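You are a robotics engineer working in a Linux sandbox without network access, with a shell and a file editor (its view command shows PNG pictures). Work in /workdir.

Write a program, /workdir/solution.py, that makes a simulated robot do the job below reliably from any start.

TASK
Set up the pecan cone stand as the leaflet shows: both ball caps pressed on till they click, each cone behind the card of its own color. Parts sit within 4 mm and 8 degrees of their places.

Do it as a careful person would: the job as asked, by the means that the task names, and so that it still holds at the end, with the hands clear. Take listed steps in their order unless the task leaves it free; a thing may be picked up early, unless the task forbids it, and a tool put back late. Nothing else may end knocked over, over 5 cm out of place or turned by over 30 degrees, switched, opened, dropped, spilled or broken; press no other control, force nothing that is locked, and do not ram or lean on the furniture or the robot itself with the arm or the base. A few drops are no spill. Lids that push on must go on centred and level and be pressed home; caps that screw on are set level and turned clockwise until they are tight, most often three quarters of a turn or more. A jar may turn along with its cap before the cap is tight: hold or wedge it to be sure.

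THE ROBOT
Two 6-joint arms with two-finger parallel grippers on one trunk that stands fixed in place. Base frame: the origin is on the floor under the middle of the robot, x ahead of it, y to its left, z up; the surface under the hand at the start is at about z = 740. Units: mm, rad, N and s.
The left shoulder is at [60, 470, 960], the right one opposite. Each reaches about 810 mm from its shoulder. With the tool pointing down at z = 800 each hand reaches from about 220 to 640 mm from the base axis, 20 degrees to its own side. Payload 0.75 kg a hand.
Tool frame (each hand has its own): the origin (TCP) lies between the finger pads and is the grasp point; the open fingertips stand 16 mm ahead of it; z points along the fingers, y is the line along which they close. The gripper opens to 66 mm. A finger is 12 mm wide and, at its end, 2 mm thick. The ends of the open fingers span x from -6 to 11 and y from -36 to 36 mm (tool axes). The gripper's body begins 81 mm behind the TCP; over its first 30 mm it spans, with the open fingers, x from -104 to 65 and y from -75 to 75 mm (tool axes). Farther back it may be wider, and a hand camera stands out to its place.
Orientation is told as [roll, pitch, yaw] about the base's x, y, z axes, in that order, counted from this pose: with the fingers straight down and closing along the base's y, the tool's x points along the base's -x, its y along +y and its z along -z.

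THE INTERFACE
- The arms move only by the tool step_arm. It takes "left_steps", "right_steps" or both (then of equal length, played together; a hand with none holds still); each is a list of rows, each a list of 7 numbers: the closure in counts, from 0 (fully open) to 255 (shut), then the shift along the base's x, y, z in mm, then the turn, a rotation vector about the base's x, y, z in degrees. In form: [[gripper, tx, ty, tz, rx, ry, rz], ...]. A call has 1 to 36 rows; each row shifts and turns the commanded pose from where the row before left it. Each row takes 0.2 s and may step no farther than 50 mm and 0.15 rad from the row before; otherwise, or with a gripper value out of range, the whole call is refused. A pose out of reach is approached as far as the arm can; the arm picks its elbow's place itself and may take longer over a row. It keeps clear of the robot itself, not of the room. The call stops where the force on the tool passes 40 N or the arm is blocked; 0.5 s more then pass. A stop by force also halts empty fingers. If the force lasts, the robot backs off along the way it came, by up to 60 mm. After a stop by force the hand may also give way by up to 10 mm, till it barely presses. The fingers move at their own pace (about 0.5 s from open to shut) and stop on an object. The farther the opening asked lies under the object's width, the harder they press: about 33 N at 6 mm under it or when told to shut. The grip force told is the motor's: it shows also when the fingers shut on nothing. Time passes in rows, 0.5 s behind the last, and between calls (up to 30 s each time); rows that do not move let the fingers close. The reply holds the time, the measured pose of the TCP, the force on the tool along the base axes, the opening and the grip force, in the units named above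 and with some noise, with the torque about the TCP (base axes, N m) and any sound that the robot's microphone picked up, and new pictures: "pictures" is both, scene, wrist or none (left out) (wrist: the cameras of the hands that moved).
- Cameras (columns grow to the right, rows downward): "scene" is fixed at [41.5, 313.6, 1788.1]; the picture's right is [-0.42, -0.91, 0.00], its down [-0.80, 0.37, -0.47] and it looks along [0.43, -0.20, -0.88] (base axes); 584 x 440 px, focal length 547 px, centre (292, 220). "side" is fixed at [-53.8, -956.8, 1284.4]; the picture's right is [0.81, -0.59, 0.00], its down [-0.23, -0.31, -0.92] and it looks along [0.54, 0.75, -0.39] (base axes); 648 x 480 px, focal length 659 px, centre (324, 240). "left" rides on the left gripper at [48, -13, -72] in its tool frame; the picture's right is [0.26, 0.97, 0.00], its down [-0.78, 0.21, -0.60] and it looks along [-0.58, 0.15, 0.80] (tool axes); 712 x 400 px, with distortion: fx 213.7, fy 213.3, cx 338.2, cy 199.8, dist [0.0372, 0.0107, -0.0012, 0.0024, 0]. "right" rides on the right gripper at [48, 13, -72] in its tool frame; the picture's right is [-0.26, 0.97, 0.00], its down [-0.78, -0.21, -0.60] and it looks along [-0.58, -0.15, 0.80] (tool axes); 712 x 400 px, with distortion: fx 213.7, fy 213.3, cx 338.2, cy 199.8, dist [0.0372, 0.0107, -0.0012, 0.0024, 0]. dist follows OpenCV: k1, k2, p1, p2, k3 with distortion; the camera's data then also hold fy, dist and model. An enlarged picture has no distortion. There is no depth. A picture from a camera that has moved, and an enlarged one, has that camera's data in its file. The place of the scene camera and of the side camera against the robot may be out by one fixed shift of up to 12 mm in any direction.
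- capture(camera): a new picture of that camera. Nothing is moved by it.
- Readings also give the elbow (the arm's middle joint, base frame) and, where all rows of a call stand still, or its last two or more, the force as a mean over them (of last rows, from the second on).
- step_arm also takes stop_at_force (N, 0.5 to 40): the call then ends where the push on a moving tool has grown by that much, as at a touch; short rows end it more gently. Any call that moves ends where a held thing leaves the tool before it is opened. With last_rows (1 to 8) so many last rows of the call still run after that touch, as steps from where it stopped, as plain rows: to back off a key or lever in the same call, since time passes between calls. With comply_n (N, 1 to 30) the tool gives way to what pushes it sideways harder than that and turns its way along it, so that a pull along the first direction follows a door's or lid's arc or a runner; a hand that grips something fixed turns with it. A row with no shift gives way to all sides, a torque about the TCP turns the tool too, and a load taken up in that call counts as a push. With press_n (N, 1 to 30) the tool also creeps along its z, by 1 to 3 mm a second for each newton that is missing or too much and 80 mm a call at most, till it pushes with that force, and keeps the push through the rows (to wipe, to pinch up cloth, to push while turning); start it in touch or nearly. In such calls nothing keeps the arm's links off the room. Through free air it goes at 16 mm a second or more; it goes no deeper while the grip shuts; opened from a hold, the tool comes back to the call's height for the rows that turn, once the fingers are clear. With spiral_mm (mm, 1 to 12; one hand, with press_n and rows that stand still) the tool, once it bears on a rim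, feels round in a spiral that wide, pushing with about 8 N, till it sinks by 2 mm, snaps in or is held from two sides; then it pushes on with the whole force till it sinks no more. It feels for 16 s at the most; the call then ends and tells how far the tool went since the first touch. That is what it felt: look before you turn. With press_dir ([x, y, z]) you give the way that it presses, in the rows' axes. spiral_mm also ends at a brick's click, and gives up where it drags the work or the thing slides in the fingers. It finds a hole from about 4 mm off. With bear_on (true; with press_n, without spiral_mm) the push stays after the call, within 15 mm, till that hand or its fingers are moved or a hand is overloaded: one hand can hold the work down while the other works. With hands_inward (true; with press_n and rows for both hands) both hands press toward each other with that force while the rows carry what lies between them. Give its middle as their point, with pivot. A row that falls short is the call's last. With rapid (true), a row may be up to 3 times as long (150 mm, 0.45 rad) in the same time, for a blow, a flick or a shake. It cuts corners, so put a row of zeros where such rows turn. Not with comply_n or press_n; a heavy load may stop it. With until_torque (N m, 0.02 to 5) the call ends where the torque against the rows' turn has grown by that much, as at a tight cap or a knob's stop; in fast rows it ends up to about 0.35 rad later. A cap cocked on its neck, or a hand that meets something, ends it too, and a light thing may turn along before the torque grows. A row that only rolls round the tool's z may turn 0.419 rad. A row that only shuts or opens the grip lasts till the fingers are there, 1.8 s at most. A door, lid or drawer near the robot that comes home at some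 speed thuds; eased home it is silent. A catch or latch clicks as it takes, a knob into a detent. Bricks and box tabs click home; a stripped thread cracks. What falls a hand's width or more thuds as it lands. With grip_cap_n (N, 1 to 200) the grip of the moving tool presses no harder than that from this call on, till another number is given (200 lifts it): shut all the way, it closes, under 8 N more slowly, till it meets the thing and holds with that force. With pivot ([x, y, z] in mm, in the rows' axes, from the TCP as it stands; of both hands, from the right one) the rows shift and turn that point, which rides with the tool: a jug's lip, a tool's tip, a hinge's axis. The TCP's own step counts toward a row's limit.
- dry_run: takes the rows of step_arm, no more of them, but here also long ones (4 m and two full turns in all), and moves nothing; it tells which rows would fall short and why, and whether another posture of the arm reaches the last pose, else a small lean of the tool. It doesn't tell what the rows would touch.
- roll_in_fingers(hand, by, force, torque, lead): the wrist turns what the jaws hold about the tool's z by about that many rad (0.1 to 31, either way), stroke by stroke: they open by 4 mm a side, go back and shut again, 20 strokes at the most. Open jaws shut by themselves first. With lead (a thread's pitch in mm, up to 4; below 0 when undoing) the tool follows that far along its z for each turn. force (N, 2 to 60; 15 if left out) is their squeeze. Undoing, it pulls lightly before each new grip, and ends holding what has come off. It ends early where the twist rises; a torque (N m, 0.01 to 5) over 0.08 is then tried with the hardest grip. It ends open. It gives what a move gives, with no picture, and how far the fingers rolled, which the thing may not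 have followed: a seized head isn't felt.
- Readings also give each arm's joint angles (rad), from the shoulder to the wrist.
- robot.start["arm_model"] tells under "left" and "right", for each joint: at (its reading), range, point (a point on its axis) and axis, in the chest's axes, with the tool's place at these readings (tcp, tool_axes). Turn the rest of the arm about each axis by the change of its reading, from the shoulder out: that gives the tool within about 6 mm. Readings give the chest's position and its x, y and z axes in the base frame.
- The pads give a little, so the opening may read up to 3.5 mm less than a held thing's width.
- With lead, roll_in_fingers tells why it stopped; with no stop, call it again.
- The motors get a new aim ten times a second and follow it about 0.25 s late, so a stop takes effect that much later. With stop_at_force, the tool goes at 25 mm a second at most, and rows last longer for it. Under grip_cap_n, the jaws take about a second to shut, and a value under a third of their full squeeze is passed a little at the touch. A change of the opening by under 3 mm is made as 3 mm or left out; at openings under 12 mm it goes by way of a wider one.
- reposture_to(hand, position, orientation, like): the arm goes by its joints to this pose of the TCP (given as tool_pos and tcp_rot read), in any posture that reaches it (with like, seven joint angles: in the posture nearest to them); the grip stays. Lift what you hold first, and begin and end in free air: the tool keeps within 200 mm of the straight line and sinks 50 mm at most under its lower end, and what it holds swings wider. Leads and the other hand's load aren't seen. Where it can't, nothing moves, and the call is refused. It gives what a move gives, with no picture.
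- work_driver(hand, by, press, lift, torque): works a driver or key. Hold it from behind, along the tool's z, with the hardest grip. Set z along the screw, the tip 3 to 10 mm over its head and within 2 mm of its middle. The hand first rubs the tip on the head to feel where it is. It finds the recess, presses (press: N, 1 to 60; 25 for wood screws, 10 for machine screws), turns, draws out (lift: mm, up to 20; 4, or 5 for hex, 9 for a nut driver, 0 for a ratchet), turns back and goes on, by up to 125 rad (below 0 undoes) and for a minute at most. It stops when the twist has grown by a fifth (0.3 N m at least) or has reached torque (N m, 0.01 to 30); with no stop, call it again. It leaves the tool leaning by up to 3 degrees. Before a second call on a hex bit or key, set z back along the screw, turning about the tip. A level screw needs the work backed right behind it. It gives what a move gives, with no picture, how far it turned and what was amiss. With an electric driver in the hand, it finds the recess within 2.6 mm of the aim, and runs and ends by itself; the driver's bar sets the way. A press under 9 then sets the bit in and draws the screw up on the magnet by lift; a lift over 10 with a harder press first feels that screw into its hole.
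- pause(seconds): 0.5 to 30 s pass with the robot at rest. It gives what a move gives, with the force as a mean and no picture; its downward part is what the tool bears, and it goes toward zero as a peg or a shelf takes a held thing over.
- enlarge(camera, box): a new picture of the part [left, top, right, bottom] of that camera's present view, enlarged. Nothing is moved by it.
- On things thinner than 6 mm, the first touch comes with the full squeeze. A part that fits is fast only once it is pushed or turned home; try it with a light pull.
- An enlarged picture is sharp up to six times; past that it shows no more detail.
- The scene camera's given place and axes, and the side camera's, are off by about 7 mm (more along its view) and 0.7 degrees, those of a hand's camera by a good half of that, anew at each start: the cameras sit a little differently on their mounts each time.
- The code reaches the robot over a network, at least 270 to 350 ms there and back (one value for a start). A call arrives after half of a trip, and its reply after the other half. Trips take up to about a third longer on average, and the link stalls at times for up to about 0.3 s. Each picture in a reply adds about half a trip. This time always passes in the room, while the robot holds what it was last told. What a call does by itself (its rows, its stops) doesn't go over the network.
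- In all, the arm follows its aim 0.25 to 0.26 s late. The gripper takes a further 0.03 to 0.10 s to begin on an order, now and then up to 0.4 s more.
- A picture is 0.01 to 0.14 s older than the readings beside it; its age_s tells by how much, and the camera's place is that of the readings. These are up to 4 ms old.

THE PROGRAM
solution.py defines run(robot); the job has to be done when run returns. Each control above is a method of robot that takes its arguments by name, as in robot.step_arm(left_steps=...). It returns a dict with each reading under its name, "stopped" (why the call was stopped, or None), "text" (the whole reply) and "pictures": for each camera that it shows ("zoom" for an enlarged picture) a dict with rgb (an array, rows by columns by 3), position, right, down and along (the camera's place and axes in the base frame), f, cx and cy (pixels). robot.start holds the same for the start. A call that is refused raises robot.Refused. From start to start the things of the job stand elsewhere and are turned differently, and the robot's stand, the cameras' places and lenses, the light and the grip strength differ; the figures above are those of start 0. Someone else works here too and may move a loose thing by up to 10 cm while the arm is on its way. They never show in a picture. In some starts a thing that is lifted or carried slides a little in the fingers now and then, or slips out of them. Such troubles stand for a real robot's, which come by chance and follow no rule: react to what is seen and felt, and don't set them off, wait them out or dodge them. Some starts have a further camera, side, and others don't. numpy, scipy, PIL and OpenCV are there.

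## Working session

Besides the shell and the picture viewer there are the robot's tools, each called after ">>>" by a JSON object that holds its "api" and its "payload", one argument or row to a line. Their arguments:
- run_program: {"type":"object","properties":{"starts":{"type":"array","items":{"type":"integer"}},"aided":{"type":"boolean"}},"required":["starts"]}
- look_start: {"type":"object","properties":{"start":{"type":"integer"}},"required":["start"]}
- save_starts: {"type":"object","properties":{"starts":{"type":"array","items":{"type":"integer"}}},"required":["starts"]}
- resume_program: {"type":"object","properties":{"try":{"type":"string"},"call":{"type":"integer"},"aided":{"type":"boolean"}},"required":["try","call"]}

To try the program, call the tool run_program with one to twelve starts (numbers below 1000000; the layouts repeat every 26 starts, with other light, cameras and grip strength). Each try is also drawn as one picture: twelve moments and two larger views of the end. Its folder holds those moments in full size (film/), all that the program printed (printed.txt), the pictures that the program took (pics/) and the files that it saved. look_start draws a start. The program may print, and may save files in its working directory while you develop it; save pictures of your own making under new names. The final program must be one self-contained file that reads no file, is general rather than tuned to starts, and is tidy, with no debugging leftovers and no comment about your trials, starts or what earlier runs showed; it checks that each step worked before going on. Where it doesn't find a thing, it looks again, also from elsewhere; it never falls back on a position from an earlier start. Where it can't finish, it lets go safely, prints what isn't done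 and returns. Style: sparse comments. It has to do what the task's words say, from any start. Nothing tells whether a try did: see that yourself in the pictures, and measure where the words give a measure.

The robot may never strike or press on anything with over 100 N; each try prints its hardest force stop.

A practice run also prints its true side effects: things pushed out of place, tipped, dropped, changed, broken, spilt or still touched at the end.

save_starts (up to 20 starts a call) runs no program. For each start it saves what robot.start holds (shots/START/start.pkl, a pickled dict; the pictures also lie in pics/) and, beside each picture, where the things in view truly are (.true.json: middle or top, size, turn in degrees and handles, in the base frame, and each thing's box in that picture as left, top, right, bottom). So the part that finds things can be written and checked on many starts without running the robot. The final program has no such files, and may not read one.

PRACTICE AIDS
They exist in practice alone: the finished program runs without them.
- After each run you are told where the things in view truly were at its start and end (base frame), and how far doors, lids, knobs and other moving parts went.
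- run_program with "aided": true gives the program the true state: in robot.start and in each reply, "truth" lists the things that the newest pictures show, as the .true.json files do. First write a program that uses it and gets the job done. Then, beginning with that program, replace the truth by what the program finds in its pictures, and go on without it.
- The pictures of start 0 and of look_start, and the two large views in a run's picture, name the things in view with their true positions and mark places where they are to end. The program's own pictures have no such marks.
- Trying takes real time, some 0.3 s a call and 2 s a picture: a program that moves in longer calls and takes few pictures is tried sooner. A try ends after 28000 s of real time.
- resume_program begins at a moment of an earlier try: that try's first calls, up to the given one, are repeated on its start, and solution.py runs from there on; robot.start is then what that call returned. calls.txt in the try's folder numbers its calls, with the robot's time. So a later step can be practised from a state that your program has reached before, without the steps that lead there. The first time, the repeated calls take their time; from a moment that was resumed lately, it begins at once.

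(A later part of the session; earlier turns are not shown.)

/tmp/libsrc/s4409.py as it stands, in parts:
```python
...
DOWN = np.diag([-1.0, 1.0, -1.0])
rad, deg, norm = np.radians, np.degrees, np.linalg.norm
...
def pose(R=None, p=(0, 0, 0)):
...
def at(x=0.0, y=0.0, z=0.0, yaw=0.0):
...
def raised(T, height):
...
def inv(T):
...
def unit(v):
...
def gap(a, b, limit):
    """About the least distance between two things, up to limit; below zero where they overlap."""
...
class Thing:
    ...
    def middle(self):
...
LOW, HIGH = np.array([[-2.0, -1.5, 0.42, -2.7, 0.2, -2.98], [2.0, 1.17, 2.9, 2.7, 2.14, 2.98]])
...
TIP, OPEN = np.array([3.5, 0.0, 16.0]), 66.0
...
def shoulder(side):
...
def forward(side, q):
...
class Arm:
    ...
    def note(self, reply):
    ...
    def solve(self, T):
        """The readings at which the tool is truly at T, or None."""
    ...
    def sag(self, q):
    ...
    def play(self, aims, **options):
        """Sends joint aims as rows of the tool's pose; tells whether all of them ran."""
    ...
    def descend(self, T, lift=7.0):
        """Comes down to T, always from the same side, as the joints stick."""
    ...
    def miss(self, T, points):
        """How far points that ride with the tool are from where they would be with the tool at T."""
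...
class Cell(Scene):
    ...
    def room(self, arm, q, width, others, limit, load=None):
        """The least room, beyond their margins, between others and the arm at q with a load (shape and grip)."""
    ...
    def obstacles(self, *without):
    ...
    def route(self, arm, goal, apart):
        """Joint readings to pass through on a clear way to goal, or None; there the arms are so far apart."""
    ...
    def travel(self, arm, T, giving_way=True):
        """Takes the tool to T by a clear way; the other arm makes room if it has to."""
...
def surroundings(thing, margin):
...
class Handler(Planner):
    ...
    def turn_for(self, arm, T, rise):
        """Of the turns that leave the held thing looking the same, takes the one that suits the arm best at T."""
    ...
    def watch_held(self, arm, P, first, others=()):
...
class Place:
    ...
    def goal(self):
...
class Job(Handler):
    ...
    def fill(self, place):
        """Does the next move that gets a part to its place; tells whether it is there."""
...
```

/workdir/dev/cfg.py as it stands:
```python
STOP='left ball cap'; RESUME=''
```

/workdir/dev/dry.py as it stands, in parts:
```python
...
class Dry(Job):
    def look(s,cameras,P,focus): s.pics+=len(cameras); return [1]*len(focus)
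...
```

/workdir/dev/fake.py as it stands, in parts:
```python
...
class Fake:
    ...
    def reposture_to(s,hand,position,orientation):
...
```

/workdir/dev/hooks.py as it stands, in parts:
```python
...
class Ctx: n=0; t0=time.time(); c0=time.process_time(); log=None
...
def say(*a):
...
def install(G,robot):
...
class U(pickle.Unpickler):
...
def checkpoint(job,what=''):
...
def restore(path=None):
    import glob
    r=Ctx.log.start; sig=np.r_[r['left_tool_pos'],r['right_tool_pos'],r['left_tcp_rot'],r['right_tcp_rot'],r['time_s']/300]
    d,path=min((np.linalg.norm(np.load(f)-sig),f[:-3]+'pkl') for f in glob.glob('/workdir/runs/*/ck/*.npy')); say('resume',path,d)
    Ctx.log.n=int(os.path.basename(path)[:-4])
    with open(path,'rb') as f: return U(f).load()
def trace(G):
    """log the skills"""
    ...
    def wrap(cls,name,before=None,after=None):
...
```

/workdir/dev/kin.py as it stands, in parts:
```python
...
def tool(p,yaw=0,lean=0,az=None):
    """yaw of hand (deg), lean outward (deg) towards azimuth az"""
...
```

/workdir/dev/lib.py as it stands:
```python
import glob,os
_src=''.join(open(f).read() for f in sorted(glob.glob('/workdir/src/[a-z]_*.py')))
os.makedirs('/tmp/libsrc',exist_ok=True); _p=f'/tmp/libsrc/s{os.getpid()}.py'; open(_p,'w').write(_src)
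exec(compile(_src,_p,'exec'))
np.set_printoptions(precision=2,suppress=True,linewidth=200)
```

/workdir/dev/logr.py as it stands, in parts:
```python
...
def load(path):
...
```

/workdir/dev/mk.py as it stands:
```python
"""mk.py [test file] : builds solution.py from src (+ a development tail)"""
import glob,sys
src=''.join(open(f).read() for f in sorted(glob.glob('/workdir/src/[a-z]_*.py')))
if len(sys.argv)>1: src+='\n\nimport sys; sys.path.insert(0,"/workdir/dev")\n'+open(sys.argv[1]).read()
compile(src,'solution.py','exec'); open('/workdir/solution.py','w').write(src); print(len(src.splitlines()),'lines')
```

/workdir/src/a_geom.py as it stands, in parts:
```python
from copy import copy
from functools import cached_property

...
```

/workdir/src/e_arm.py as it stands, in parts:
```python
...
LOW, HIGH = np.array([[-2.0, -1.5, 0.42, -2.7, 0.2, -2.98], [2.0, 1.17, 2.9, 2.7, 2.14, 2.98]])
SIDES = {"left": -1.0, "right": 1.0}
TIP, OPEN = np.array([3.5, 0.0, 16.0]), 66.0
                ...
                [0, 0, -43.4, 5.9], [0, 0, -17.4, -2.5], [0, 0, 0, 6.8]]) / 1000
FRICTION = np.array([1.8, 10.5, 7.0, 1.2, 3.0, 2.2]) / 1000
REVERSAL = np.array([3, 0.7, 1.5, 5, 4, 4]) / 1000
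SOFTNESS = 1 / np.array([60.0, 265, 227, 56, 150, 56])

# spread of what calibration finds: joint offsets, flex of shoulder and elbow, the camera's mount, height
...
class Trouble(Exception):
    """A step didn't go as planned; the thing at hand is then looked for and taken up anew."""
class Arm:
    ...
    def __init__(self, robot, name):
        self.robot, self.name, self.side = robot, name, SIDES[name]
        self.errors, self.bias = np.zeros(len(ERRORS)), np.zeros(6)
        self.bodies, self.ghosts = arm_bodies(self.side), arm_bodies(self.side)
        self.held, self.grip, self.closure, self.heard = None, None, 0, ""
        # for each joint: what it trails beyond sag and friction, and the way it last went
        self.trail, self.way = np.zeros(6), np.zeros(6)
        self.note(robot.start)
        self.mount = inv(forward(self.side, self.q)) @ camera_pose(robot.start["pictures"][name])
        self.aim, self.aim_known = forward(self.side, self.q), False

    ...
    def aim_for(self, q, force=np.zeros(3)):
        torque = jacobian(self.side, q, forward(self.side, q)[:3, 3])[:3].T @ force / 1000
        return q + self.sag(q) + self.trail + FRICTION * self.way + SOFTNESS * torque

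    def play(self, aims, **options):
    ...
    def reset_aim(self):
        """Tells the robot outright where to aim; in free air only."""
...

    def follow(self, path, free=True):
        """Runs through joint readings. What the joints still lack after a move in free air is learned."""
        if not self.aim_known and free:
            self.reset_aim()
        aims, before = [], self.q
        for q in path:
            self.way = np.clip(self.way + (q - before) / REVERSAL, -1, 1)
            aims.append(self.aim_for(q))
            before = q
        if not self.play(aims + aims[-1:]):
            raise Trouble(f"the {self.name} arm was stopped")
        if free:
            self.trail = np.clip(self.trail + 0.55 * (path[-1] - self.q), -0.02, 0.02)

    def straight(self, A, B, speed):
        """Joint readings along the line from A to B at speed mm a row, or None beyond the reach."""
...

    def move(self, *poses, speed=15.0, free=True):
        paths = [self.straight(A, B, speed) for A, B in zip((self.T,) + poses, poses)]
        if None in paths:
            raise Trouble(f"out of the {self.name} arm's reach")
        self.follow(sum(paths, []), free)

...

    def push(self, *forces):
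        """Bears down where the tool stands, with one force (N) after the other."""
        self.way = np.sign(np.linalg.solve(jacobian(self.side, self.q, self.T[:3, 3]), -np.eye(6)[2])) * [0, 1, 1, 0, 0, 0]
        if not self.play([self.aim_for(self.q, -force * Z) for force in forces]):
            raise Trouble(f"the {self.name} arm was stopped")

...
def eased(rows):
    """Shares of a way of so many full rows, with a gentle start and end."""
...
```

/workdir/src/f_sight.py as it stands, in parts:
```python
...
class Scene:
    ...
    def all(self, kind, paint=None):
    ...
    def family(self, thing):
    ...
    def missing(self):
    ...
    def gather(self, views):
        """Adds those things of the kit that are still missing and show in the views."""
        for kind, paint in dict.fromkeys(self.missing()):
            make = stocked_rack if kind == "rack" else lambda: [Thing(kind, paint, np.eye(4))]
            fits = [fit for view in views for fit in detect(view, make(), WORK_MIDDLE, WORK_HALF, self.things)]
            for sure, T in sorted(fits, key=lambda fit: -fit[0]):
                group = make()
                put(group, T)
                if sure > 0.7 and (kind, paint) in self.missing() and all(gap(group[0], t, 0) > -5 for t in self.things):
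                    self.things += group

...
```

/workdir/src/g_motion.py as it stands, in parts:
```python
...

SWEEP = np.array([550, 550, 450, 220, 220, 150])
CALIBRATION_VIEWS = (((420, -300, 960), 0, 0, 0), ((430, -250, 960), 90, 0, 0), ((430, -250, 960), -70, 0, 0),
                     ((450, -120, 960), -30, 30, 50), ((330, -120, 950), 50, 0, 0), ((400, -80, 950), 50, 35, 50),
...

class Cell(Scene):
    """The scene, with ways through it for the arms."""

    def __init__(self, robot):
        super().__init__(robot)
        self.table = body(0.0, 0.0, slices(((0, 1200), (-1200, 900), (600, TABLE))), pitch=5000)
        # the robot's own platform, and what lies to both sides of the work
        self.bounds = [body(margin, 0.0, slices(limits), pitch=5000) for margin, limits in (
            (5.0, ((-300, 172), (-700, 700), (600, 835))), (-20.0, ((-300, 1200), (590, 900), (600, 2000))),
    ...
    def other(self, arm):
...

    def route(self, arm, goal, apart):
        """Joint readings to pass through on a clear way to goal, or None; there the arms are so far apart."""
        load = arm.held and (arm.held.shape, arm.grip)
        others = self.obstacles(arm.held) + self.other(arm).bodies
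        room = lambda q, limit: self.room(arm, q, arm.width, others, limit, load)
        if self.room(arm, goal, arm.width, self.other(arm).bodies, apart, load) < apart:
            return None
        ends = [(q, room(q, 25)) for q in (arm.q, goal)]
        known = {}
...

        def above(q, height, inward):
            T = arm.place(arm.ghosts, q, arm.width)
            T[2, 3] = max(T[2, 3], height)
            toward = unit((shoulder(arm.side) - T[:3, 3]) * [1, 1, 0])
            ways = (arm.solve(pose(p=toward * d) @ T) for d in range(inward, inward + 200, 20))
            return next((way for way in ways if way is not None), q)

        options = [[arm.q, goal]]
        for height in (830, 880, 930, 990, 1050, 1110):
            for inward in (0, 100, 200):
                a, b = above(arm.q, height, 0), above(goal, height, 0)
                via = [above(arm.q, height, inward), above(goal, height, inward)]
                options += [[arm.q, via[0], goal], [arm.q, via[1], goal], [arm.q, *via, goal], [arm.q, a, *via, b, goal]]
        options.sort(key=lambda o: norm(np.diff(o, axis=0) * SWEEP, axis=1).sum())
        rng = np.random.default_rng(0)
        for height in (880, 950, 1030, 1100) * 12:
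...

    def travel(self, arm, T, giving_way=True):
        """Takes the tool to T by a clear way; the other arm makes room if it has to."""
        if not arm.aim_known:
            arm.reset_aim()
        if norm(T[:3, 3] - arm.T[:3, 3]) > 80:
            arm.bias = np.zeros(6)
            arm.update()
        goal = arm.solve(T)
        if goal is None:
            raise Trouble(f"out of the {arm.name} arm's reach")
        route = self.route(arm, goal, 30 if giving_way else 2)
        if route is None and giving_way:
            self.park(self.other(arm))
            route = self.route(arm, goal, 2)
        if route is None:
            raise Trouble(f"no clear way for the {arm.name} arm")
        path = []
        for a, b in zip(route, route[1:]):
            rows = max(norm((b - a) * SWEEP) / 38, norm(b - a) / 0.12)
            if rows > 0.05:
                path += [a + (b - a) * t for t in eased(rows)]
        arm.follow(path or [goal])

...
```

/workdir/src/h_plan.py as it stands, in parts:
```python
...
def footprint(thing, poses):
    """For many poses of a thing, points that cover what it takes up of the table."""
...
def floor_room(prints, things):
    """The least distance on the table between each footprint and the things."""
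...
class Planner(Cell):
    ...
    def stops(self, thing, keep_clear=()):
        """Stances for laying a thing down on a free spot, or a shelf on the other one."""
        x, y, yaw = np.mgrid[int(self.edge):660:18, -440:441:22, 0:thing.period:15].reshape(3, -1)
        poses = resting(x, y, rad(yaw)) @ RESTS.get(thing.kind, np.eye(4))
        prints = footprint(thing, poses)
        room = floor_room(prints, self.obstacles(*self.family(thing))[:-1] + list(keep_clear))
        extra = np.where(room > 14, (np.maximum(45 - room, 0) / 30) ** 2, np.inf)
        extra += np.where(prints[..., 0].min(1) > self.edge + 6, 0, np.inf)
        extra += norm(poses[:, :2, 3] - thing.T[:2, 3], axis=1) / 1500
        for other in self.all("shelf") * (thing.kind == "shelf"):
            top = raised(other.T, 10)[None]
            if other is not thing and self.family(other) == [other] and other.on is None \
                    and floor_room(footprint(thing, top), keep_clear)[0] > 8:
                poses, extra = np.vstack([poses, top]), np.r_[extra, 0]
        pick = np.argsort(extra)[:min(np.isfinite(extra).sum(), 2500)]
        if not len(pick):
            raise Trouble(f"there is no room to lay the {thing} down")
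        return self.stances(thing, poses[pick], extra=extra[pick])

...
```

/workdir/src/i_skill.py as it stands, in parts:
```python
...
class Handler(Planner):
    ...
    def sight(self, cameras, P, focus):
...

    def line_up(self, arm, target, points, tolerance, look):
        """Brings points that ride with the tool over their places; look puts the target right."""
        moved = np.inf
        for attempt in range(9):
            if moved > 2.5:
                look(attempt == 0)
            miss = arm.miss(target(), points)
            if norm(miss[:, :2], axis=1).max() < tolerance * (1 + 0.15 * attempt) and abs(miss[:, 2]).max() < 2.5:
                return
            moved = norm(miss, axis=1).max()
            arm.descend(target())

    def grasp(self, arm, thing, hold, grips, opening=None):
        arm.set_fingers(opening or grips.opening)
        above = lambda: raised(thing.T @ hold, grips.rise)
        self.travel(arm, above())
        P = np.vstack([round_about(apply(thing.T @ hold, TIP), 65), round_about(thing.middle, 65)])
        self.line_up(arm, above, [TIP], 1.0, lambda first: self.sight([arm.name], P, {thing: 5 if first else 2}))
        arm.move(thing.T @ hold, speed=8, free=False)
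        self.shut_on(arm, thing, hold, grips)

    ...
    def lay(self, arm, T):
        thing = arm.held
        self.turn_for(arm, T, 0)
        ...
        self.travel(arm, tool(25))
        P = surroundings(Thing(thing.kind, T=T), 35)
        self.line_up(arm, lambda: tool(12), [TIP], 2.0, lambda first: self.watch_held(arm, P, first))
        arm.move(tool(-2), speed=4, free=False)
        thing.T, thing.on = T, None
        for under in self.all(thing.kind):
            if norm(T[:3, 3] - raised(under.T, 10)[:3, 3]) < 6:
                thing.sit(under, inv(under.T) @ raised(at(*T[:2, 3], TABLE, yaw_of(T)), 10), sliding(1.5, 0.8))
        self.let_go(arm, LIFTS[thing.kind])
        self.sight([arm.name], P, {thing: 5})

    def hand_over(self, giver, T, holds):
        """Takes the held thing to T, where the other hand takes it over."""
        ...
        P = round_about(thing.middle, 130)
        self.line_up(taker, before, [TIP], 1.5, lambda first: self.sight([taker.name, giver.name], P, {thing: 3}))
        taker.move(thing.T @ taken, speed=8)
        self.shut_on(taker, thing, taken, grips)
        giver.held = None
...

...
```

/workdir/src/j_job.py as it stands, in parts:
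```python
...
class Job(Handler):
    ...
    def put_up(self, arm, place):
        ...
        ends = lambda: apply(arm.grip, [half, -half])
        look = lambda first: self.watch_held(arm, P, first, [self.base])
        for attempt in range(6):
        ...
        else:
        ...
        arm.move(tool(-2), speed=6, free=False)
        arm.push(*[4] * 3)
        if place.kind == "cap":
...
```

```bash
cd /workdir; sed -n '118,126p;134,142p' runs/020_start0/calls.txt | cut -c1-150; cat > dev/t5.py <<'E'
import hooks,os,traceback
from hooks import say
def lag(arm,aim):
    return ((aim-arm.q-arm.sag(arm.q))*1000).round(1)
def rep(arm,q):
    arm.aim=forward(arm.side,q); angles = Rotation.from_matrix(arm.aim[:3, :3] @ DOWN).as_euler("xyz")
    r=arm.robot.reposture_to(hand=arm.name, position=arm.aim[:3, 3].tolist(), orientation=angles.tolist()); arm.note(r); return r
def run(robot):
    robot=hooks.install(globals(),robot); hooks.trace(globals())
    say('start keys',[k for k in robot.start])
    try:
        job=hooks.restore('/workdir/runs/020_start0/ck/123.pkl')
        place=job.places[0]
        class Stop(Exception): pass
        def put_up(arm,place):
            job.turn_for(arm,place.goal(),18); job.travel(arm,raised(place.goal(),25)@inv(arm.grip)); raise Stop
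        job.put_up=put_up
        try: job.fill(place)
        except Stop: del job.put_up
        arm=job.arms['right']; thing=arm.held
        P = surroundings(Thing(thing.kind, T=raised(place.goal(), 5)), 30)
        job.watch_held(arm,P,True,[job.base]); arm.descend(raised(place.goal(),25)@inv(arm.grip))
        hooks.checkpoint(job,'over slot')
        T=raised(place.goal(),20)@inv(arm.grip); rng=np.random.default_rng(0)
        inward = unit((shoulder(arm.side) - T[:3, 3]) * [1, 1, 0])
        for k in range(10):
            T1=pose(p=np.r_[rng.normal(size=2),0])@T
            q=arm.solve(T1); up=arm.solve(pose(p=16*Z+5*(inward+np.cross(Z,inward)))@T1)
            a=up+arm.sag(up); r=rep(arm,a); l0=lag(arm,a); t0=r['time_s']
            a=q+arm.sag(q); r=rep(arm,a); say('rep up',l0,'down',lag(arm,a),'miss',arm.miss(T1,[TIP])[0].round(1),r['time_s']-t0,r['right_contact_force'])
        for k in range(6):
            T1=pose(p=np.r_[rng.normal(size=2),0])@T
            q=arm.solve(T1); up=arm.solve(pose(p=16*Z+5*(inward+np.cross(Z,inward)))@T1)
            a=up+arm.sag(up); arm.play([a]*2); l0=lag(arm,a)
            a=q+arm.sag(q); arm.play([a]*2); say('row up',l0,'down',lag(arm,a),'miss',arm.miss(T1,[TIP])[0].round(1),robot.last['right_contact_force'])
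        for k in range(4):
            r=robot.pause(seconds=3); arm.note(r); say('pause',lag(arm,a))
    except Exception: say(traceback.format_exc()); print(traceback.format_exc()[-200:])
E
python3 - <<'E'
import re
s=open('/workdir/dev/hooks.py').read()
s=s.replace("""    r=Ctx.log.start; sig=np.r_[r['left_tool_pos'],r['right_tool_pos'],r['left_tcp_rot'],r['right_tcp_rot'],r['time_s']/300]
    d,path=min((np.linalg.norm(np.load(f)-sig),f[:-3]+'pkl') for f in glob.glob('/workdir/runs/*/ck/*.npy')); say('resume',path,d)
""","""    if path is None:
        r=Ctx.log.start; sig=np.r_[r['left_tool_pos'],r['right_tool_pos'],r['left_tcp_rot'],r['right_tcp_rot'],r['time_s']/300]
        d,path=min((np.linalg.norm(np.load(f)-sig),f[:-3]+'pkl') for f in glob.glob('/workdir/runs/*/ck/*.npy')); say('resume',path,d)
""")
open('/workdir/dev/hooks.py','w').write(s)
E
python3 dev/mk.py dev/t5.py
```

```text
118 330.4 s enlarge
119 332.0 s step_arm
120 333.7 s step_arm
121 335.9 s step_arm
122 336.2 s enlarge
123 336.8 s enlarge
124 344.7 s step_arm
125 351.3 s step_arm
126 351.6 s enlarge
134 367.1 s step_arm
135 369.4 s step_arm
136 371.6 s step_arm
137 378.8 s step_arm
138 387.4 s step_arm
139 392.6 s step_arm
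140 393.0 s enlarge
141 393.5 s enlarge
142 394.0 s enlarge
2023 lines
```

>>> {"api": "resume_program", "payload": {
  "try": "020_start0",
  "call": 123
}}

```text
start 0: the program ran to its end; ended at 436 s after 52 calls; force stops 0; side effects: cs end1 is still touched; picture: runs/021_start0/film.png
truly, at the start (base frame, mm): stand base middle [592.0, 70.0, 748.0], turned -85.0 degrees; end board middle [510.0, -123.0, 812.0], turned -86.0 degrees; cone shelf middle [355.0, 70.0, 745.0], turned -90.0 degrees; sign post middle [558.0, -220.0, 788.0], turned -86.0 degrees; end board middle [513.0, -173.0, 812.0], turned -86.0 degrees; cone shelf middle [441.0, 55.0, 745.0], turned -92.0 degrees; sign post middle [474.0, -225.0, 788.0], turned -86.0 degrees; sign board middle [516.0, -409.0, 762.0], turned -164.0 degrees; red pecan cone middle [455.0, 255.0, 753.0], turned -90.0 degrees; red pecan cone middle [615.0, 331.0, 753.0], turned -90.0 degrees; red flavor card middle [524.0, -286.0, 766.0], turned -86.0 degrees; green pecan cone middle [455.0, 331.0, 753.0], turned -90.0 degrees; green pecan cone middle [615.0, 407.0, 753.0], turned -90.0 degrees; green flavor card middle [572.0, -283.0, 766.0], turned -86.0 degrees; blue pecan cone middle [455.0, 407.0, 753.0], turned -90.0 degrees; blue pecan cone middle [615.0, 255.0, 753.0], turned -90.0 degrees
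truly, at the end (base frame, mm): stand base middle [432.0, 32.0, 748.0], turned -2.0 degrees; end board middle [510.0, -123.0, 812.0], turned -86.0 degrees; cone shelf middle [329.0, 350.0, 745.0], turned 90.0 degrees; sign post middle [558.0, -220.0, 788.0], turned -86.0 degrees; end board middle [321.0, 51.0, 837.0], turned -2.0 degrees; cone shelf middle [330.0, 350.0, 755.0], turned 90.0 degrees; sign post middle [474.0, -225.0, 788.0], turned -86.0 degrees; sign board middle [516.0, -409.0, 762.0], turned -164.0 degrees; red pecan cone middle [455.0, 255.0, 753.0], turned -90.0 degrees; red pecan cone middle [615.0, 331.0, 753.0], turned -90.0 degrees; red flavor card middle [524.0, -286.0, 766.0], turned -86.0 degrees; green pecan cone middle [455.0, 331.0, 753.0], turned -90.0 degrees; green pecan cone middle [615.0, 407.0, 753.0], turned -90.0 degrees; green flavor card middle [572.0, -283.0, 766.0], turned -86.0 degrees; blue pecan cone middle [455.0, 407.0, 753.0], turned -90.0 degrees; blue pecan cone middle [615.0, 255.0, 753.0], turned -90.0 degrees
```

```bash
cd /workdir; cut -c1-220 runs/021_start0/dev.txt; tail -3 runs/021_start0/calls.txt; head -3 runs/021_start0/calls.txt
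```

```text
[0] start keys ['stopped', 'text', 'time_s', 'left_tool_pos', 'left_tcp_rot', 'left_contact_force', 'left_moment', 'left_gripper_width', 'left_grip_force', 'left_joint angles', 'left_elbow', 'right_tool_pos', 'right_tcp_
[123] grasp right board at [ 514. -170.  746.] lean 10
[124] set_fingers 22 -> 22.0
[126] look1 right0.90 board 0.87 d[-0.1 -0.3  0. ] [ 0.  0. -0.] rb[ 0.1 -0.2  0.4]0.13 0.3s
[127] move miss [ 1.   1.  -0.2] [ 0.1 -0.1  0. ] z 877.3 F [-0.4, -0.9, 2.2]
[128] look2 right0.91 board 0.90 d[-0.   0.1  0. ] [ 0.  0. -0.] rb[ 0.1 -0.4  0.2]0.11 0.3s
[129] move miss [ 0.3  0.1 -0.9] [-0.1  0.   0.3] z 828.1 F [2.1, 1.6, 3.4]
[130] set_fingers 0 -> 9.3
[131] move miss [0.8 0.3 4.6] [ 0.1 -0.2  0.1] z 836.1 F [2.3, 2.1, -6.7]
[132] move miss [ 2.3 -0.3  5.3] [ 0.2 -0.6 -0.2] z 871.0 F [0.1, 1.2, -6.4]
[138] look3 right0.86,scene0.97,side0.87 board 0.89 d[ 0.6 -0.1  1.3] [-0.2 -0.3 -0.1] | base 0.88 d[-0.2 -0.6  0. ] [-0.   0.  -0.1] rb[0.3 0.8 0.9]0.08 0.8s
[139] move miss [-0.3 -1.5  0.3] [-0.3  0.2 -0.1] z 852.3 F [0.9, 2.5, 2.4]
[139] CHECKPOINT over slot wall 257s
[141] rep up [ -1.1 -23.3  10.6   1.3   5.1   1.3] down [ 3.2 10.4 -2.2  0.2 -5.3  5.9] miss [-1.5  1.2 -5.2] 1.1000000000000227 [-6.5, -13.0, -0.7]
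[143] rep up [ -2.6 -25.3  13.8   1.9  -0.5  -0.3] down [ 2.2 12.4 -4.4  0.5 -5.   3.9] miss [-0.8  1.3 -5.7] 1.1000000000000227 [-5.8, -11.5, -0.4]
[145] rep up [ -2.6 -24.7  12.5   0.4   1.8   2.2] down [ 2.3 10.9 -0.7  0.4 -7.2  4.8] miss [-1.   0.9 -5.9] 1.099999999999966 [-5.8, -12.2, 0.0]
[147] rep up [ -2.4 -21.4   4.9   0.9   1.6   0.7] down [ 4.1  9.7 -1.1 -1.8 -6.6  6.7] miss [-1.5  1.3 -5.1] 1.0 [-6.0, -12.7, 0.3]
[149] rep up [ -3.  -22.4  10.9   1.4   3.9   1.2] down [ 1.8 11.7 -2.5  0.5 -6.2  4.1] miss [-0.7  1.  -5.8] 1.1000000000000227 [-7.0, -10.7, 0.7]
[151] rep up [ -2.3 -21.7   7.   -0.1   1.6   0.8] down [ 2.6 12.5 -4.5  0.3 -5.1  5.3] miss [-1.   1.4 -5.7] 1.099999999999966 [-5.7, -13.1, -0.1]
[153] rep up [ -2.3 -21.3   9.9  -0.7   2.6   2.6] down [ 2.7 11.1 -1.4 -1.5 -7.9  5.8] miss [-0.8  1.1 -5.8] 1.1000000000000227 [-6.1, -12.2, 0.9]
[155] rep up [ -2.  -23.3  10.5  -0.4   4.1   0.9] down [ 3.  11.6 -2.6 -1.4 -7.   5.2] miss [-0.9  1.3 -5.7] 1.1000000000000227 [-5.8, -11.6, -0.2]
[157] rep up [ -1.9 -23.9   9.9   0.4   0.1   1. ] down [ 2.7 14.5 -7.1 -0.9 -2.8  5.7] miss [-0.8  1.3 -6.1] 1.1000000000000227 [-5.2, -10.0, 0.1]
[159] rep up [ -2.3 -17.5  -1.6  -0.5   2.4   1.5] down [ 4.1 10.1 -0.3 -1.9 -8.   7.7] miss [-1.5  1.3 -5.6] 1.1000000000000227 [-5.8, -12.2, -0.7]
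[161] row up [ -1.5 -22.9  11.6  -1.4  -0.1   2.1] down [ 1.8 11.  -0.9 -1.3 -8.1  4.2] miss [-0.4  0.8 -5.9] [-6.7, -12.6, 0.3]
[163] row up [ -0.6 -23.9  13.8   0.5  -0.3   2. ] down [ 3.3  9.5 -1.2  0.2 -5.4  6. ] miss [-1.5  1.1 -5. ] [-5.8, -12.6, 0.7]
[165] row up [ -0.7 -25.1  11.2  -0.4   0.9   2.6] down [ 2.4 13.  -7.4 -0.7 -0.8  4.6] miss [-0.8  1.1 -5.2] [-5.8, -11.4, 0.8]
[167] row up [ -4.2 -22.4  11.5   0.8   0.6   0.2] down [ 3.5 12.4 -4.6  0.2 -4.9  6.1] miss [-1.4  1.6 -5.6] [-5.5, -11.4, 0.5]
[169] row up [ -5.5 -18.    4.   -0.3   5.4  -0.3] down [ 2.7 10.2 -3.8 -1.7 -4.5  6.2] miss [-0.7  1.2 -4.6] [-6.8, -12.9, 1.1]
[171] row up [ -3.7 -20.7   6.8   0.3   4.5  -0.8] down [ 2.2 13.4 -7.2  0.5 -3.3  3.8] miss [-0.7  1.6 -5.4] [-6.8, -12.1, -0.4]
[172] pause [ 1.9 10.6 -2.7 -0.5 -3.1  3.7]
[173] pause [ 2.   9.8 -1.5 -1.8 -1.9  5.3]
[174] pause [ 1.   8.7  0.4  0.8 -2.5  3.2]
[175] pause [ 0.7  7.3  2.4  0.9 -3.   2.9]
173 428.6 s pause
174 432.4 s pause
175 436.3 s pause
1 1.2 s reposture_to
2 5.5 s step_arm
3 6.6 s reposture_to
```

```bash
cd /workdir
python3 - <<'E'
import re
def sub(f,a,b,n=1):
    p='/workdir/src/'+f; s=open(p).read(); assert s.count(a)>=1,(f,a); 
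    if n==1: assert s.count(a)==1,(f,a,s.count(a))
    open(p,'w').write(s.replace(a,b))
f='e_arm.py'
sub(f,"""FRICTION = np.array([1.8, 10.5, 7.0, 1.2, 3.0, 2.2]) / 1000
REVERSAL = np.array([3, 0.7, 1.5, 5, 4, 4]) / 1000
SOFTNESS = 1 / np.array([60.0, 265, 227, 56, 150, 56])
""","""FRICTION = np.array([[-2.4, -19, -7, -1.2, -4, -2.2], [2.4, 11.5, 7, 1.2, 3, 2.2]]) / 1000
SOFTNESS = 1 / np.array([60.0, 265, 227, 56, 150, 56])
# how far a joint goes before its friction is taken to have turned, and before it trails steadily
REVERSAL, RUN_UP = np.array([[3, 0.7, 1.5, 4, 3, 4], [7, 0, 10, 7, 5, 7]]) / 1000
""")
sub(f,"""        # for each joint: what it trails beyond sag and friction, and the way it last went
        self.trail, self.way = np.zeros(6), np.zeros(6)
""","""        # for each joint: what it trails beyond the sag when it goes back and forth, and the way it last went
        self.trail, self.way = FRICTION.copy(), np.zeros(6)
""")
sub(f,"""        return q + self.sag(q) + self.trail + FRICTION * self.way + SOFTNESS * torque
""","""        back, forth = self.trail
        return q + self.sag(q) + back + (forth - back) * (1 + self.way) / 2 + SOFTNESS * torque
""")
sub(f,"""    def follow(self, path, free=True):
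        \"\"\"Runs through joint readings. What the joints still lack after a move in free air is learned.\"\"\"
        if not self.aim_known and free:
            self.reset_aim()
        aims""","""    def follow(self, path, learn=0.0):
        \"\"\"Runs through joint readings, and learns that share of what the joints still lack at the end.\"\"\"
        aims""")
sub(f,"""        if free:
            self.trail = np.clip(self.trail + 0.55 * (path[-1] - self.q), -0.02, 0.02)
""","""        shares = learn * (0.65 + 0.35 * np.outer([-1, 1], self.way))
        self.trail = np.clip(self.trail + shares * (path[-1] - self.q), FRICTION - 0.02, FRICTION + 0.02)
        self.trail = np.sort(self.trail, axis=0)
""")
s=open('/workdir/src/'+f).read()
a=s.index("    def move(self, *poses"); b=s.index("    def push(self")
s=s[:a]+'''    def move(self, *poses, speed=15.0):
        paths = [self.straight(A, B, speed) for A, B in zip((self.T,) + poses, poses)]
        if None in paths:
            raise Trouble(f"out of the {self.name} arm's reach")
        self.follow(sum(paths, []))

    def descend(self, T, learn):
        """Comes down to T in free air. Each joint takes a run-up, so that its friction is the same each time."""
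        up, top, q = (self.solve(goal) for goal in (raised(self.T, 4), raised(T, 9), T))
        if up is None or top is None or q is None:
            raise Trouble(f"out of the {self.name} arm's reach")
        top = top - RUN_UP * np.where(q - top > -0.0005, 1, -1)
        rows = norm((top - up) * SWEEP) / 12
        self.follow([up] + [up + (top - up) * t for t in eased(rows + 0.01)] + [top + (q - top) * t for t in (0, 0.3, 0.6, 0.85, 1)], learn)

'''+s[b:]
s=s.replace('''SIDES = {"left"''','''SWEEP = np.array([550, 550, 450, 220, 220, 150])
SIDES = {"left"''')
open('/workdir/src/'+f,'w').write(s)
f='g_motion.py'
sub(f,"SWEEP = np.array([550, 550, 450, 220, 220, 150])\n","")
sub(f,"arm.follow(path or [goal])","arm.follow(path or [goal], 0.5)")
f='f_sight.py'
sub(f,"""                if sure > 0.7 and (kind, paint) in self.missing() and all(gap(group[0], t, 0) > -5 for t in self.things):
""","""                apart = all(gap(group[0], t, 0) > -5 and norm(group[0].middle - t.middle) > 15 for t in self.things)
                if sure > 0.7 and apart and (kind, paint) in self.missing():
""")
f='i_skill.py'
sub(f,", free=False","",0); sub('j_job.py',", free=False","",0)
s=open('/workdir/src/'+f).read()
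a=s.index("    def line_up(self"); b=s.index("    def grasp(self")
s=s[:a]+'''    def line_up(self, arm, target, points, tolerance, look=None):
        """Brings points that ride with the tool over their places; look, on the way, puts the target right."""
        for attempt in range(8):
            arm.descend(target(), max(0.9 - 0.25 * attempt, 0.4))
            miss = arm.miss(target(), points)
            if look and attempt == 0:
                look()
            elif norm(miss[:, :2], axis=1).max() < tolerance * (1 + 0.15 * attempt) and abs(miss[:, 2]).max() < 1.5:
                return

'''+s[b:]
open('/workdir/src/'+f,'w').write(s)
sub(f,"""        self.line_up(arm, above, [TIP], 1.0, lambda first: self.sight([arm.name], P, {thing: 5 if first else 2}))
""","""        self.sight([arm.name], P, {thing: 5})
        self.line_up(arm, above, [TIP], 1.0)
""")
sub(f,"""        self.line_up(arm, lambda: tool(12), [TIP], 2.0, lambda first: self.watch_held(arm, P, first))
""","""        self.watch_held(arm, P, True)
        self.line_up(arm, lambda: tool(12), [TIP], 2.0)
""")
sub(f,"""            if norm(T[:3, 3] - raised(under.T, 10)[:3, 3]) < 6:""","""            if norm(T[:3, 3] - raised(under.T, 10)[:3, 3]) < 15 and T[2, 3] > under.T[2, 3] + 5:""")
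sub(f,"""        self.line_up(taker, before, [TIP], 1.5, lambda first: self.sight([taker.name, giver.name], P, {thing: 3}))
""","""        self.sight([taker.name, giver.name], P, {thing: 3})
        self.line_up(taker, before, [TIP], 1.5)
""")
f='h_plan.py'
sub(f,"""            top = raised(other.T, 10)[None]
            if other is not thing and self.family(other) == [other] and other.on is None \\
                    and floor_room(footprint(thing, top), keep_clear)[0] > 8:
                poses, extra = np.vstack([poses, top]), np.r_[extra, 0]
""","""            if other is not thing and self.family(other) == [other] and other.on is None:
                # set off to one side, so that the fingers can't catch both
                tops = np.array([other.T @ at(y=y, z=10) for y in (-11, 11)])
                clear = floor_room(footprint(thing, tops), keep_clear) > 10
                poses, extra = np.vstack([poses, tops]), np.r_[extra, np.where(clear, -1.0, np.inf)]
""")
f='j_job.py'
s=open('/workdir/src/'+f).read()
a=s.index("        look = lambda first"); b=s.index("        arm.push(*[4] * 3)")
s=s[:a]+'''        look = lambda: self.watch_held(arm, P, False, [self.base])
        self.watch_held(arm, P, True, [self.base])
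        for attempt in range(8):
            self.line_up(arm, lambda: tool(depth + 3), ends(), tolerance, look if attempt % 2 == 0 else None)
            arm.move(tool(max(depth - 5, -2)), speed=2.5)
            if arm.miss(tool(depth), ends())[:, 2].min() > 2.2:
                break
            arm.move(raised(arm.T, 8), speed=4)
        else:
            raise Trouble(f"the {thing} doesn't go in")
        arm.move(tool(-2), speed=6)
'''+s[b:]
open('/workdir/src/'+f,'w').write(s)
p='/workdir/dev/hooks.py'; s=open(p).read()
s+='''    wrap(Arm,'descend',None,lambda s,r,T,g:f'miss {s.miss(T,[G["TIP"]])[0].round(1)} {np.degrees(G["rotvec"](T[:3,:3]@s.T[:3,:3].T)).round(1)} z {s.T[2,3]:.1f} way {s.way.round(1)}')
'''
open(p,'w').write(s)
E
cat > dev/ed.py <<'E'
def sub(f,a,b,n=1):
    p=f if f.startswith('/') else '/workdir/src/'+f; s=open(p).read(); assert s.count(a)>=1,(f,a)
    if n==1: assert s.count(a)==1,(f,a,s.count(a))
    open(p,'w').write(s.replace(a,b))
def cut(f,a,b,new):
    """replaces from the text a up to (not including) the text b"""
    p=f if f.startswith('/') else '/workdir/src/'+f; s=open(p).read(); assert s.count(a)==1,(f,a,s.count(a)); i=s.index(a); j=s.index(b,i+1) if b else len(s)
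    open(p,'w').write(s[:i]+new+s[j:])
E
export OMP_NUM_THREADS=1; (python3 dev/dry.py 3 5 > /tmp/d1.txt 2>&1 &  python3 dev/dry.py 20 11 > /tmp/d2.txt 2>&1; wait); cat /tmp/d1.txt /tmp/d2.txt
```

```text
3 TROUBLE no clear way for the right arm 92s calls 249 rows 2434 pics 139
   L:shelf10 lay(271,330,0) L:shelf10 lay(282,330,10) L:base30 slid(522,53,-109) L:base15 slid(388,22,-19) R:board10 >10 R:board30 >30 L:shelf10 >9 L:shelf10 >9 R:cap0 >2 R:cap20 >17 L:cone29 >49 L:cone29 >49 L:cone29 >50 R:post30 >29 R:post40 >39 R:sign30 hand
5 TROUBLE no clear way for the left arm 72s calls 160 rows 1559 pics 82
   L:shelf10 lay(271,286,0) L:shelf10 lay(282,286,10) L:base15 slid(395,37,-8) R:board10 >10 R:board40 >40 L:shelf10 >10 L:shelf10 >10 R:cap0 >2 R:cap30 >27 L:cone29
20 TROUBLE no clear way for the left arm 78s calls 159 rows 1511 pics 82
   L:shelf10 lay(271,308,0) L:shelf10 lay(260,308,10) L:base15 slid(398,7,-35) R:board20 >20 R:board20 >20 L:shelf10 >9 L:shelf10 >9 R:cap10 >8 R:cap10 >8 L:cone29
11 TROUBLE no clear way for the left arm 115s calls 296 rows 2876 pics 165
   L:shelf10 lay(271,352,0) L:shelf10 lay(282,352,10) L:base30 slid(487,65,-98) L:base0 slid(383,33,-18) R:board20 >20 R:board30 >30 L:shelf10 >9 L:shelf10 >9 R:cap0 >2 R:cap20 >17 L:cone29 >49 L:cone29 >49 L:cone29 >50 R:post30 >29 R:post40 >39 swing R:sign45 R:sign30 slid(619,-355,-147) R:sign30 hand >29 L:cone1
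```

```bash
cd /workdir; python3 - <<'E'
import sys; sys.path.insert(0,'dev')
from ed import *
sub('/workdir/dev/dry.py',"""ims=[]
for n""","""    def route(s,arm,goal,apart):
        r=super().route(arm,goal,apart)
        if r is None and apart<5:
            load=arm.held and (arm.held.shape,arm.grip); others=s.obstacles(arm.held)+s.other(arm).bodies
            for nm,q in (('from',arm.q),('to',goal)):
                print(nm,arm.name,q.round(2),forward(arm.side,q)[:3,3].round(0),[(o.kind,o.middle.round(0),round(x,1)) for o in others for x in [s.room(arm,q,arm.width,[o],25,load)] if x<20])
            pickle.dump((s,arm,goal),open(f'/tmp/route{s.n}.pkl','wb'))
        return r
import pickle
ims=[]
for n""")
sub('/workdir/dev/dry.py',"            pickle.dump((s,arm,goal),open(f'/tmp/route{s.n}.pkl','wb'))\n","")
E
export OMP_NUM_THREADS=1; (python3 dev/dry.py 3 5 > /tmp/d1.txt 2>&1 &  python3 dev/dry.py 20 11 > /tmp/d2.txt 2>&1; wait); cat /tmp/d1.txt /tmp/d2.txt
```

```text
from right [ 0.45  0.82  1.18 -0.2   0.63 -2.77] [ 640. -218.  821.] [('leaflet', array([ 765., -444.,  870.]), np.float64(11.9))]
to right [ 0.86 -0.01  1.71  0.38  1.06  2.31] [ 290. -101. 1048.] []
3 TROUBLE no clear way for the right arm 83s calls 249 rows 2434 pics 139
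   L:shelf10 lay(271,330,0) L:shelf10 lay(282,330,10) L:base30 slid(522,53,-109) L:base15 slid(388,22,-19) R:board10 >10 R:board30 >30 L:shelf10 >9 L:shelf10 >9 R:cap0 >2 R:cap20 >17 L:cone29 >49 L:cone29 >49 L:cone29 >50 R:post30 >29 R:post40 >39 R:sign30 hand
from left [0.13 0.69 1.47 0.06 1.48 0.11] [447. 407. 813.] [('cone', array([405., 331., 753.]), np.float64(17.0))]
to left [ 1.02  0.49  1.36 -0.92  1.07  1.52] [463.  76. 986.] [('shelf', array([402.,  86., 861.]), np.float64(15.0))]
5 TROUBLE no clear way for the left arm 71s calls 160 rows 1559 pics 82
   L:shelf10 lay(271,286,0) L:shelf10 lay(282,286,10) L:base15 slid(395,37,-8) R:board10 >10 R:board40 >40 L:shelf10 >10 L:shelf10 >10 R:cap0 >2 R:cap30 >27 L:cone29
from left [0.13 0.69 1.47 0.06 1.48 0.11] [447. 407. 812.] []
to left [ 0.61  0.67  1.04  0.85  1.08 -1.33] [482.  15. 987.] [('shelf', array([426.,  48., 862.]), np.float64(15.0))]
20 TROUBLE no clear way for the left arm 75s calls 159 rows 1511 pics 82
   L:shelf10 lay(271,308,0) L:shelf10 lay(260,308,10) L:base15 slid(398,7,-35) R:board20 >20 R:board20 >20 L:shelf10 >9 L:shelf10 >9 R:cap10 >8 R:cap10 >8 L:cone29
from left [ 0.38  0.99  0.78 -0.01  1.35  0.38] [601. 255. 814.] []
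to left [ 1.24  0.9   1.05 -1.45  1.4   1.93] [431. -11. 954.] [('shelf', array([376.,  12., 834.]), np.float64(15.0))]
11 TROUBLE no clear way for the left arm 120s calls 296 rows 2876 pics 165
   L:shelf10 lay(271,352,0) L:shelf10 lay(282,352,10) L:base30 slid(487,65,-98) L:base0 slid(383,33,-18) R:board20 >20 R:board30 >30 L:shelf10 >9 L:shelf10 >9 R:cap0 >2 R:cap20 >17 L:cone29 >49 L:cone29 >49 L:cone29 >50 R:post30 >29 R:post40 >39 swing R:sign45 R:sign30 slid(619,-355,-147) R:sign30 hand >29 L:cone1
```

```bash
cd /workdir; python3 - <<'E'
import sys; sys.path.insert(0,'dev')
from ed import *
cut('g_motion.py',"    def route(self, arm, goal, apart):","    def travel(self",'''    def above(self, arm, q, height, inward=0):
        """The readings with the tool raised from where it is at q, and drawn in toward the shoulder."""
        T = arm.place(arm.ghosts, q, arm.width)
        T[2, 3] = max(T[2, 3], height)
        toward = unit((shoulder(arm.side) - T[:3, 3]) * [1, 1, 0])
        ways = (arm.solve(pose(p=toward * d) @ T) for d in range(inward, inward + 200, 20))
        return next((way for way in ways if way is not None), q)

    def route(self, arm, goal, apart):
        """Joint readings to pass through on a clear way to goal, or None; there the arms are so far apart."""
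        load = arm.held and (arm.held.shape, arm.grip)
        others = self.obstacles(arm.held) + self.other(arm).bodies
        room = lambda q, limit: self.room(arm, q, arm.width, others, limit, load)
        if self.room(arm, goal, arm.width, self.other(arm).bodies, apart, load) < apart:
            return None
        ends = [(q, room(q, 25)) for q in (arm.q, goal)]

        @cache
        def clear(a, b):
            a, b = np.array(a), np.array(b)
            length, gone = norm((b - a) * SWEEP), 0
            while gone < length:
                q = a + (b - a) * gone / length
                need = min(20, *(min(r - 2, 10) + 0.08 * norm((q - end) * SWEEP) for end, r in ends))
                spare = room(q, need + 40) - need
                if spare < 0:
                    return False
                gone += spare + max(need, 5) * 0.7
            return True

        options, trees = [[arm.q, goal]], [[[arm.q]], [[goal]]]
        for height in (830, 880, 930, 990, 1050, 1110):
            a, b = (self.above(arm, q, height) for q in (arm.q, goal))
            for inward in (0, 100, 200):
                via = [self.above(arm, q, height, inward) for q in (arm.q, goal)]
                options += [[arm.q, via[0], goal], [arm.q, via[1], goal], [arm.q, *via, goal], [arm.q, a, *via, b, goal]]
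        for option in sorted(options, key=lambda o: norm(np.diff(o, axis=0) * SWEEP, axis=1).sum()):
            if all(clear(tuple(a), tuple(b)) for a, b in zip(option, option[1:])):
                return option
        return grown_way(arm.q, goal, lambda a, b: clear(tuple(a), tuple(b))) if apart < 10 else None

''')
sub('g_motion.py',"options, trees = [[arm.q, goal]], [[[arm.q]], [[goal]]]","options = [[arm.q, goal]]")
sub('g_motion.py',"class Cell(Scene):",'''def grown_way(start, goal, clear):
    """A way through the joints' space, found by growing a tree of clear moves from either end; or None."""
    rng = np.random.default_rng(0)
    trees = [[start]], [[goal]]
    nearest = lambda tree, q: min(tree, key=lambda way: norm((way[-1] - q) * SWEEP))
    for k in range(1200):
        toward = start + (goal - start) * rng.random(6) + rng.normal(size=6) * 0.45 - [0, 0.4, 0, 0, 0, 0]
        toward = np.clip(toward, LOW + 0.05, HIGH - 0.05)
        way = nearest(trees[k % 2], toward)
        q = way[-1] + (toward - way[-1]) * min(1, rng.uniform(30, 150) / norm((toward - way[-1]) * SWEEP))
        if clear(way[-1], q):
            trees[k % 2].append(way + [q])
            rest = nearest(trees[1 - k % 2], q)
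            if clear(q, rest[-1]):
                way = (way + [q] + rest[::-1])[::-1 if k % 2 else 1]
                short = way[:1]
                while len(way) > 1:
                    way = way[next(i for i in range(len(way) - 1, 0, -1) if i == 1 or clear(way[0], way[i])):]
                    short.append(way[0])
                return short
    return None


class Cell(Scene):''')
sub('a_geom.py',"from functools import cached_property","from functools import cache, cached_property")
sub('/workdir/dev/dry.py',"import pickle\nims","_gw=grown_way\ndef grown_way(*a):\n    t=time.time(); r=_gw(*a); c.note(f'[rrt {r and len(r)} {time.time()-t:.0f}s]'); return r\nims")
E
export OMP_NUM_THREADS=1; (python3 dev/dry.py 3 5 > /tmp/d1.txt 2>&1 &  python3 dev/dry.py 20 11 > /tmp/d2.txt 2>&1; wait); cat /tmp/d1.txt /tmp/d2.txt
```

```text
3 ok 101s calls 377 rows 3693 pics 210
   L:shelf10 lay(271,330,0) L:shelf10 lay(282,330,10) L:base30 slid(522,53,-109) L:base15 slid(388,22,-19) R:board10 >10 R:board30 >30 L:shelf10 >9 L:shelf10 >9 R:cap0 >2 R:cap20 >17 L:cone29 >49 L:cone29 >49 L:cone29 >50 R:post30 >29 R:post40 >39 R:sign30 hand >29 L:cone1 >79 L:cone9 >69 L:cone1 >79 R:card20 >23 R:card10 >15 R:card20 >23
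5 ok 96s calls 385 rows 3715 pics 211
   L:shelf10 lay(271,286,0) L:shelf10 lay(282,286,10) L:base15 slid(395,37,-8) R:board10 >10 R:board40 >40 L:shelf10 >10 L:shelf10 >10 R:cap0 >2 R:cap30 >27 L:cone29 >49 L:cone29 >49 L:cone29 >50 R:post20 >19 R:post50 >49 swing R:sign30 R:sign30 hand >29 L:cone1 lay(509,258,1) L:cone29 >49 L:cone17 >69 L:cone1 >79 R:card10 >15 R:card10 >15 R:card20 >23
20 ok 120s calls 387 rows 3647 pics 217
   L:shelf10 lay(271,308,0) L:shelf10 lay(260,308,10) L:base15 slid(398,7,-35) R:board20 >20 R:board20 >20 L:shelf10 >9 L:shelf10 >9 R:cap10 >8 R:cap10 >8 L:cone29 >49 L:cone29 >49 L:cone29 >49 R:post30 >29 R:post30 >29 swing R:sign45 R:sign30 slid(690,-377,-124) R:sign30 hand >29 L:cone1 >79 L:cone9 >69 L:cone1 >79 R:card20 >23 R:card10 >15 R:card20 >23
11 ok 115s calls 393 rows 3759 pics 224
   L:shelf10 lay(271,352,0) L:shelf10 lay(282,352,10) L:base30 slid(487,65,-98) L:base0 slid(383,33,-18) R:board20 >20 R:board30 >30 L:shelf10 >9 L:shelf10 >9 R:cap0 >2 R:cap20 >17 L:cone29 >49 L:cone29 >49 L:cone29 >50 R:post30 >29 R:post40 >39 swing R:sign45 R:sign30 slid(619,-355,-147) R:sign30 hand >29 L:cone1 >79 L:cone9 >69 L:cone1 >79 R:card20 >23 R:card10 >15 R:card20 >23
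```

```bash
cd /workdir; echo "STOP='none'; RESUME=''" > dev/cfg.py; python3 dev/mk.py dev/t4.py
```

```text
2022 lines
```

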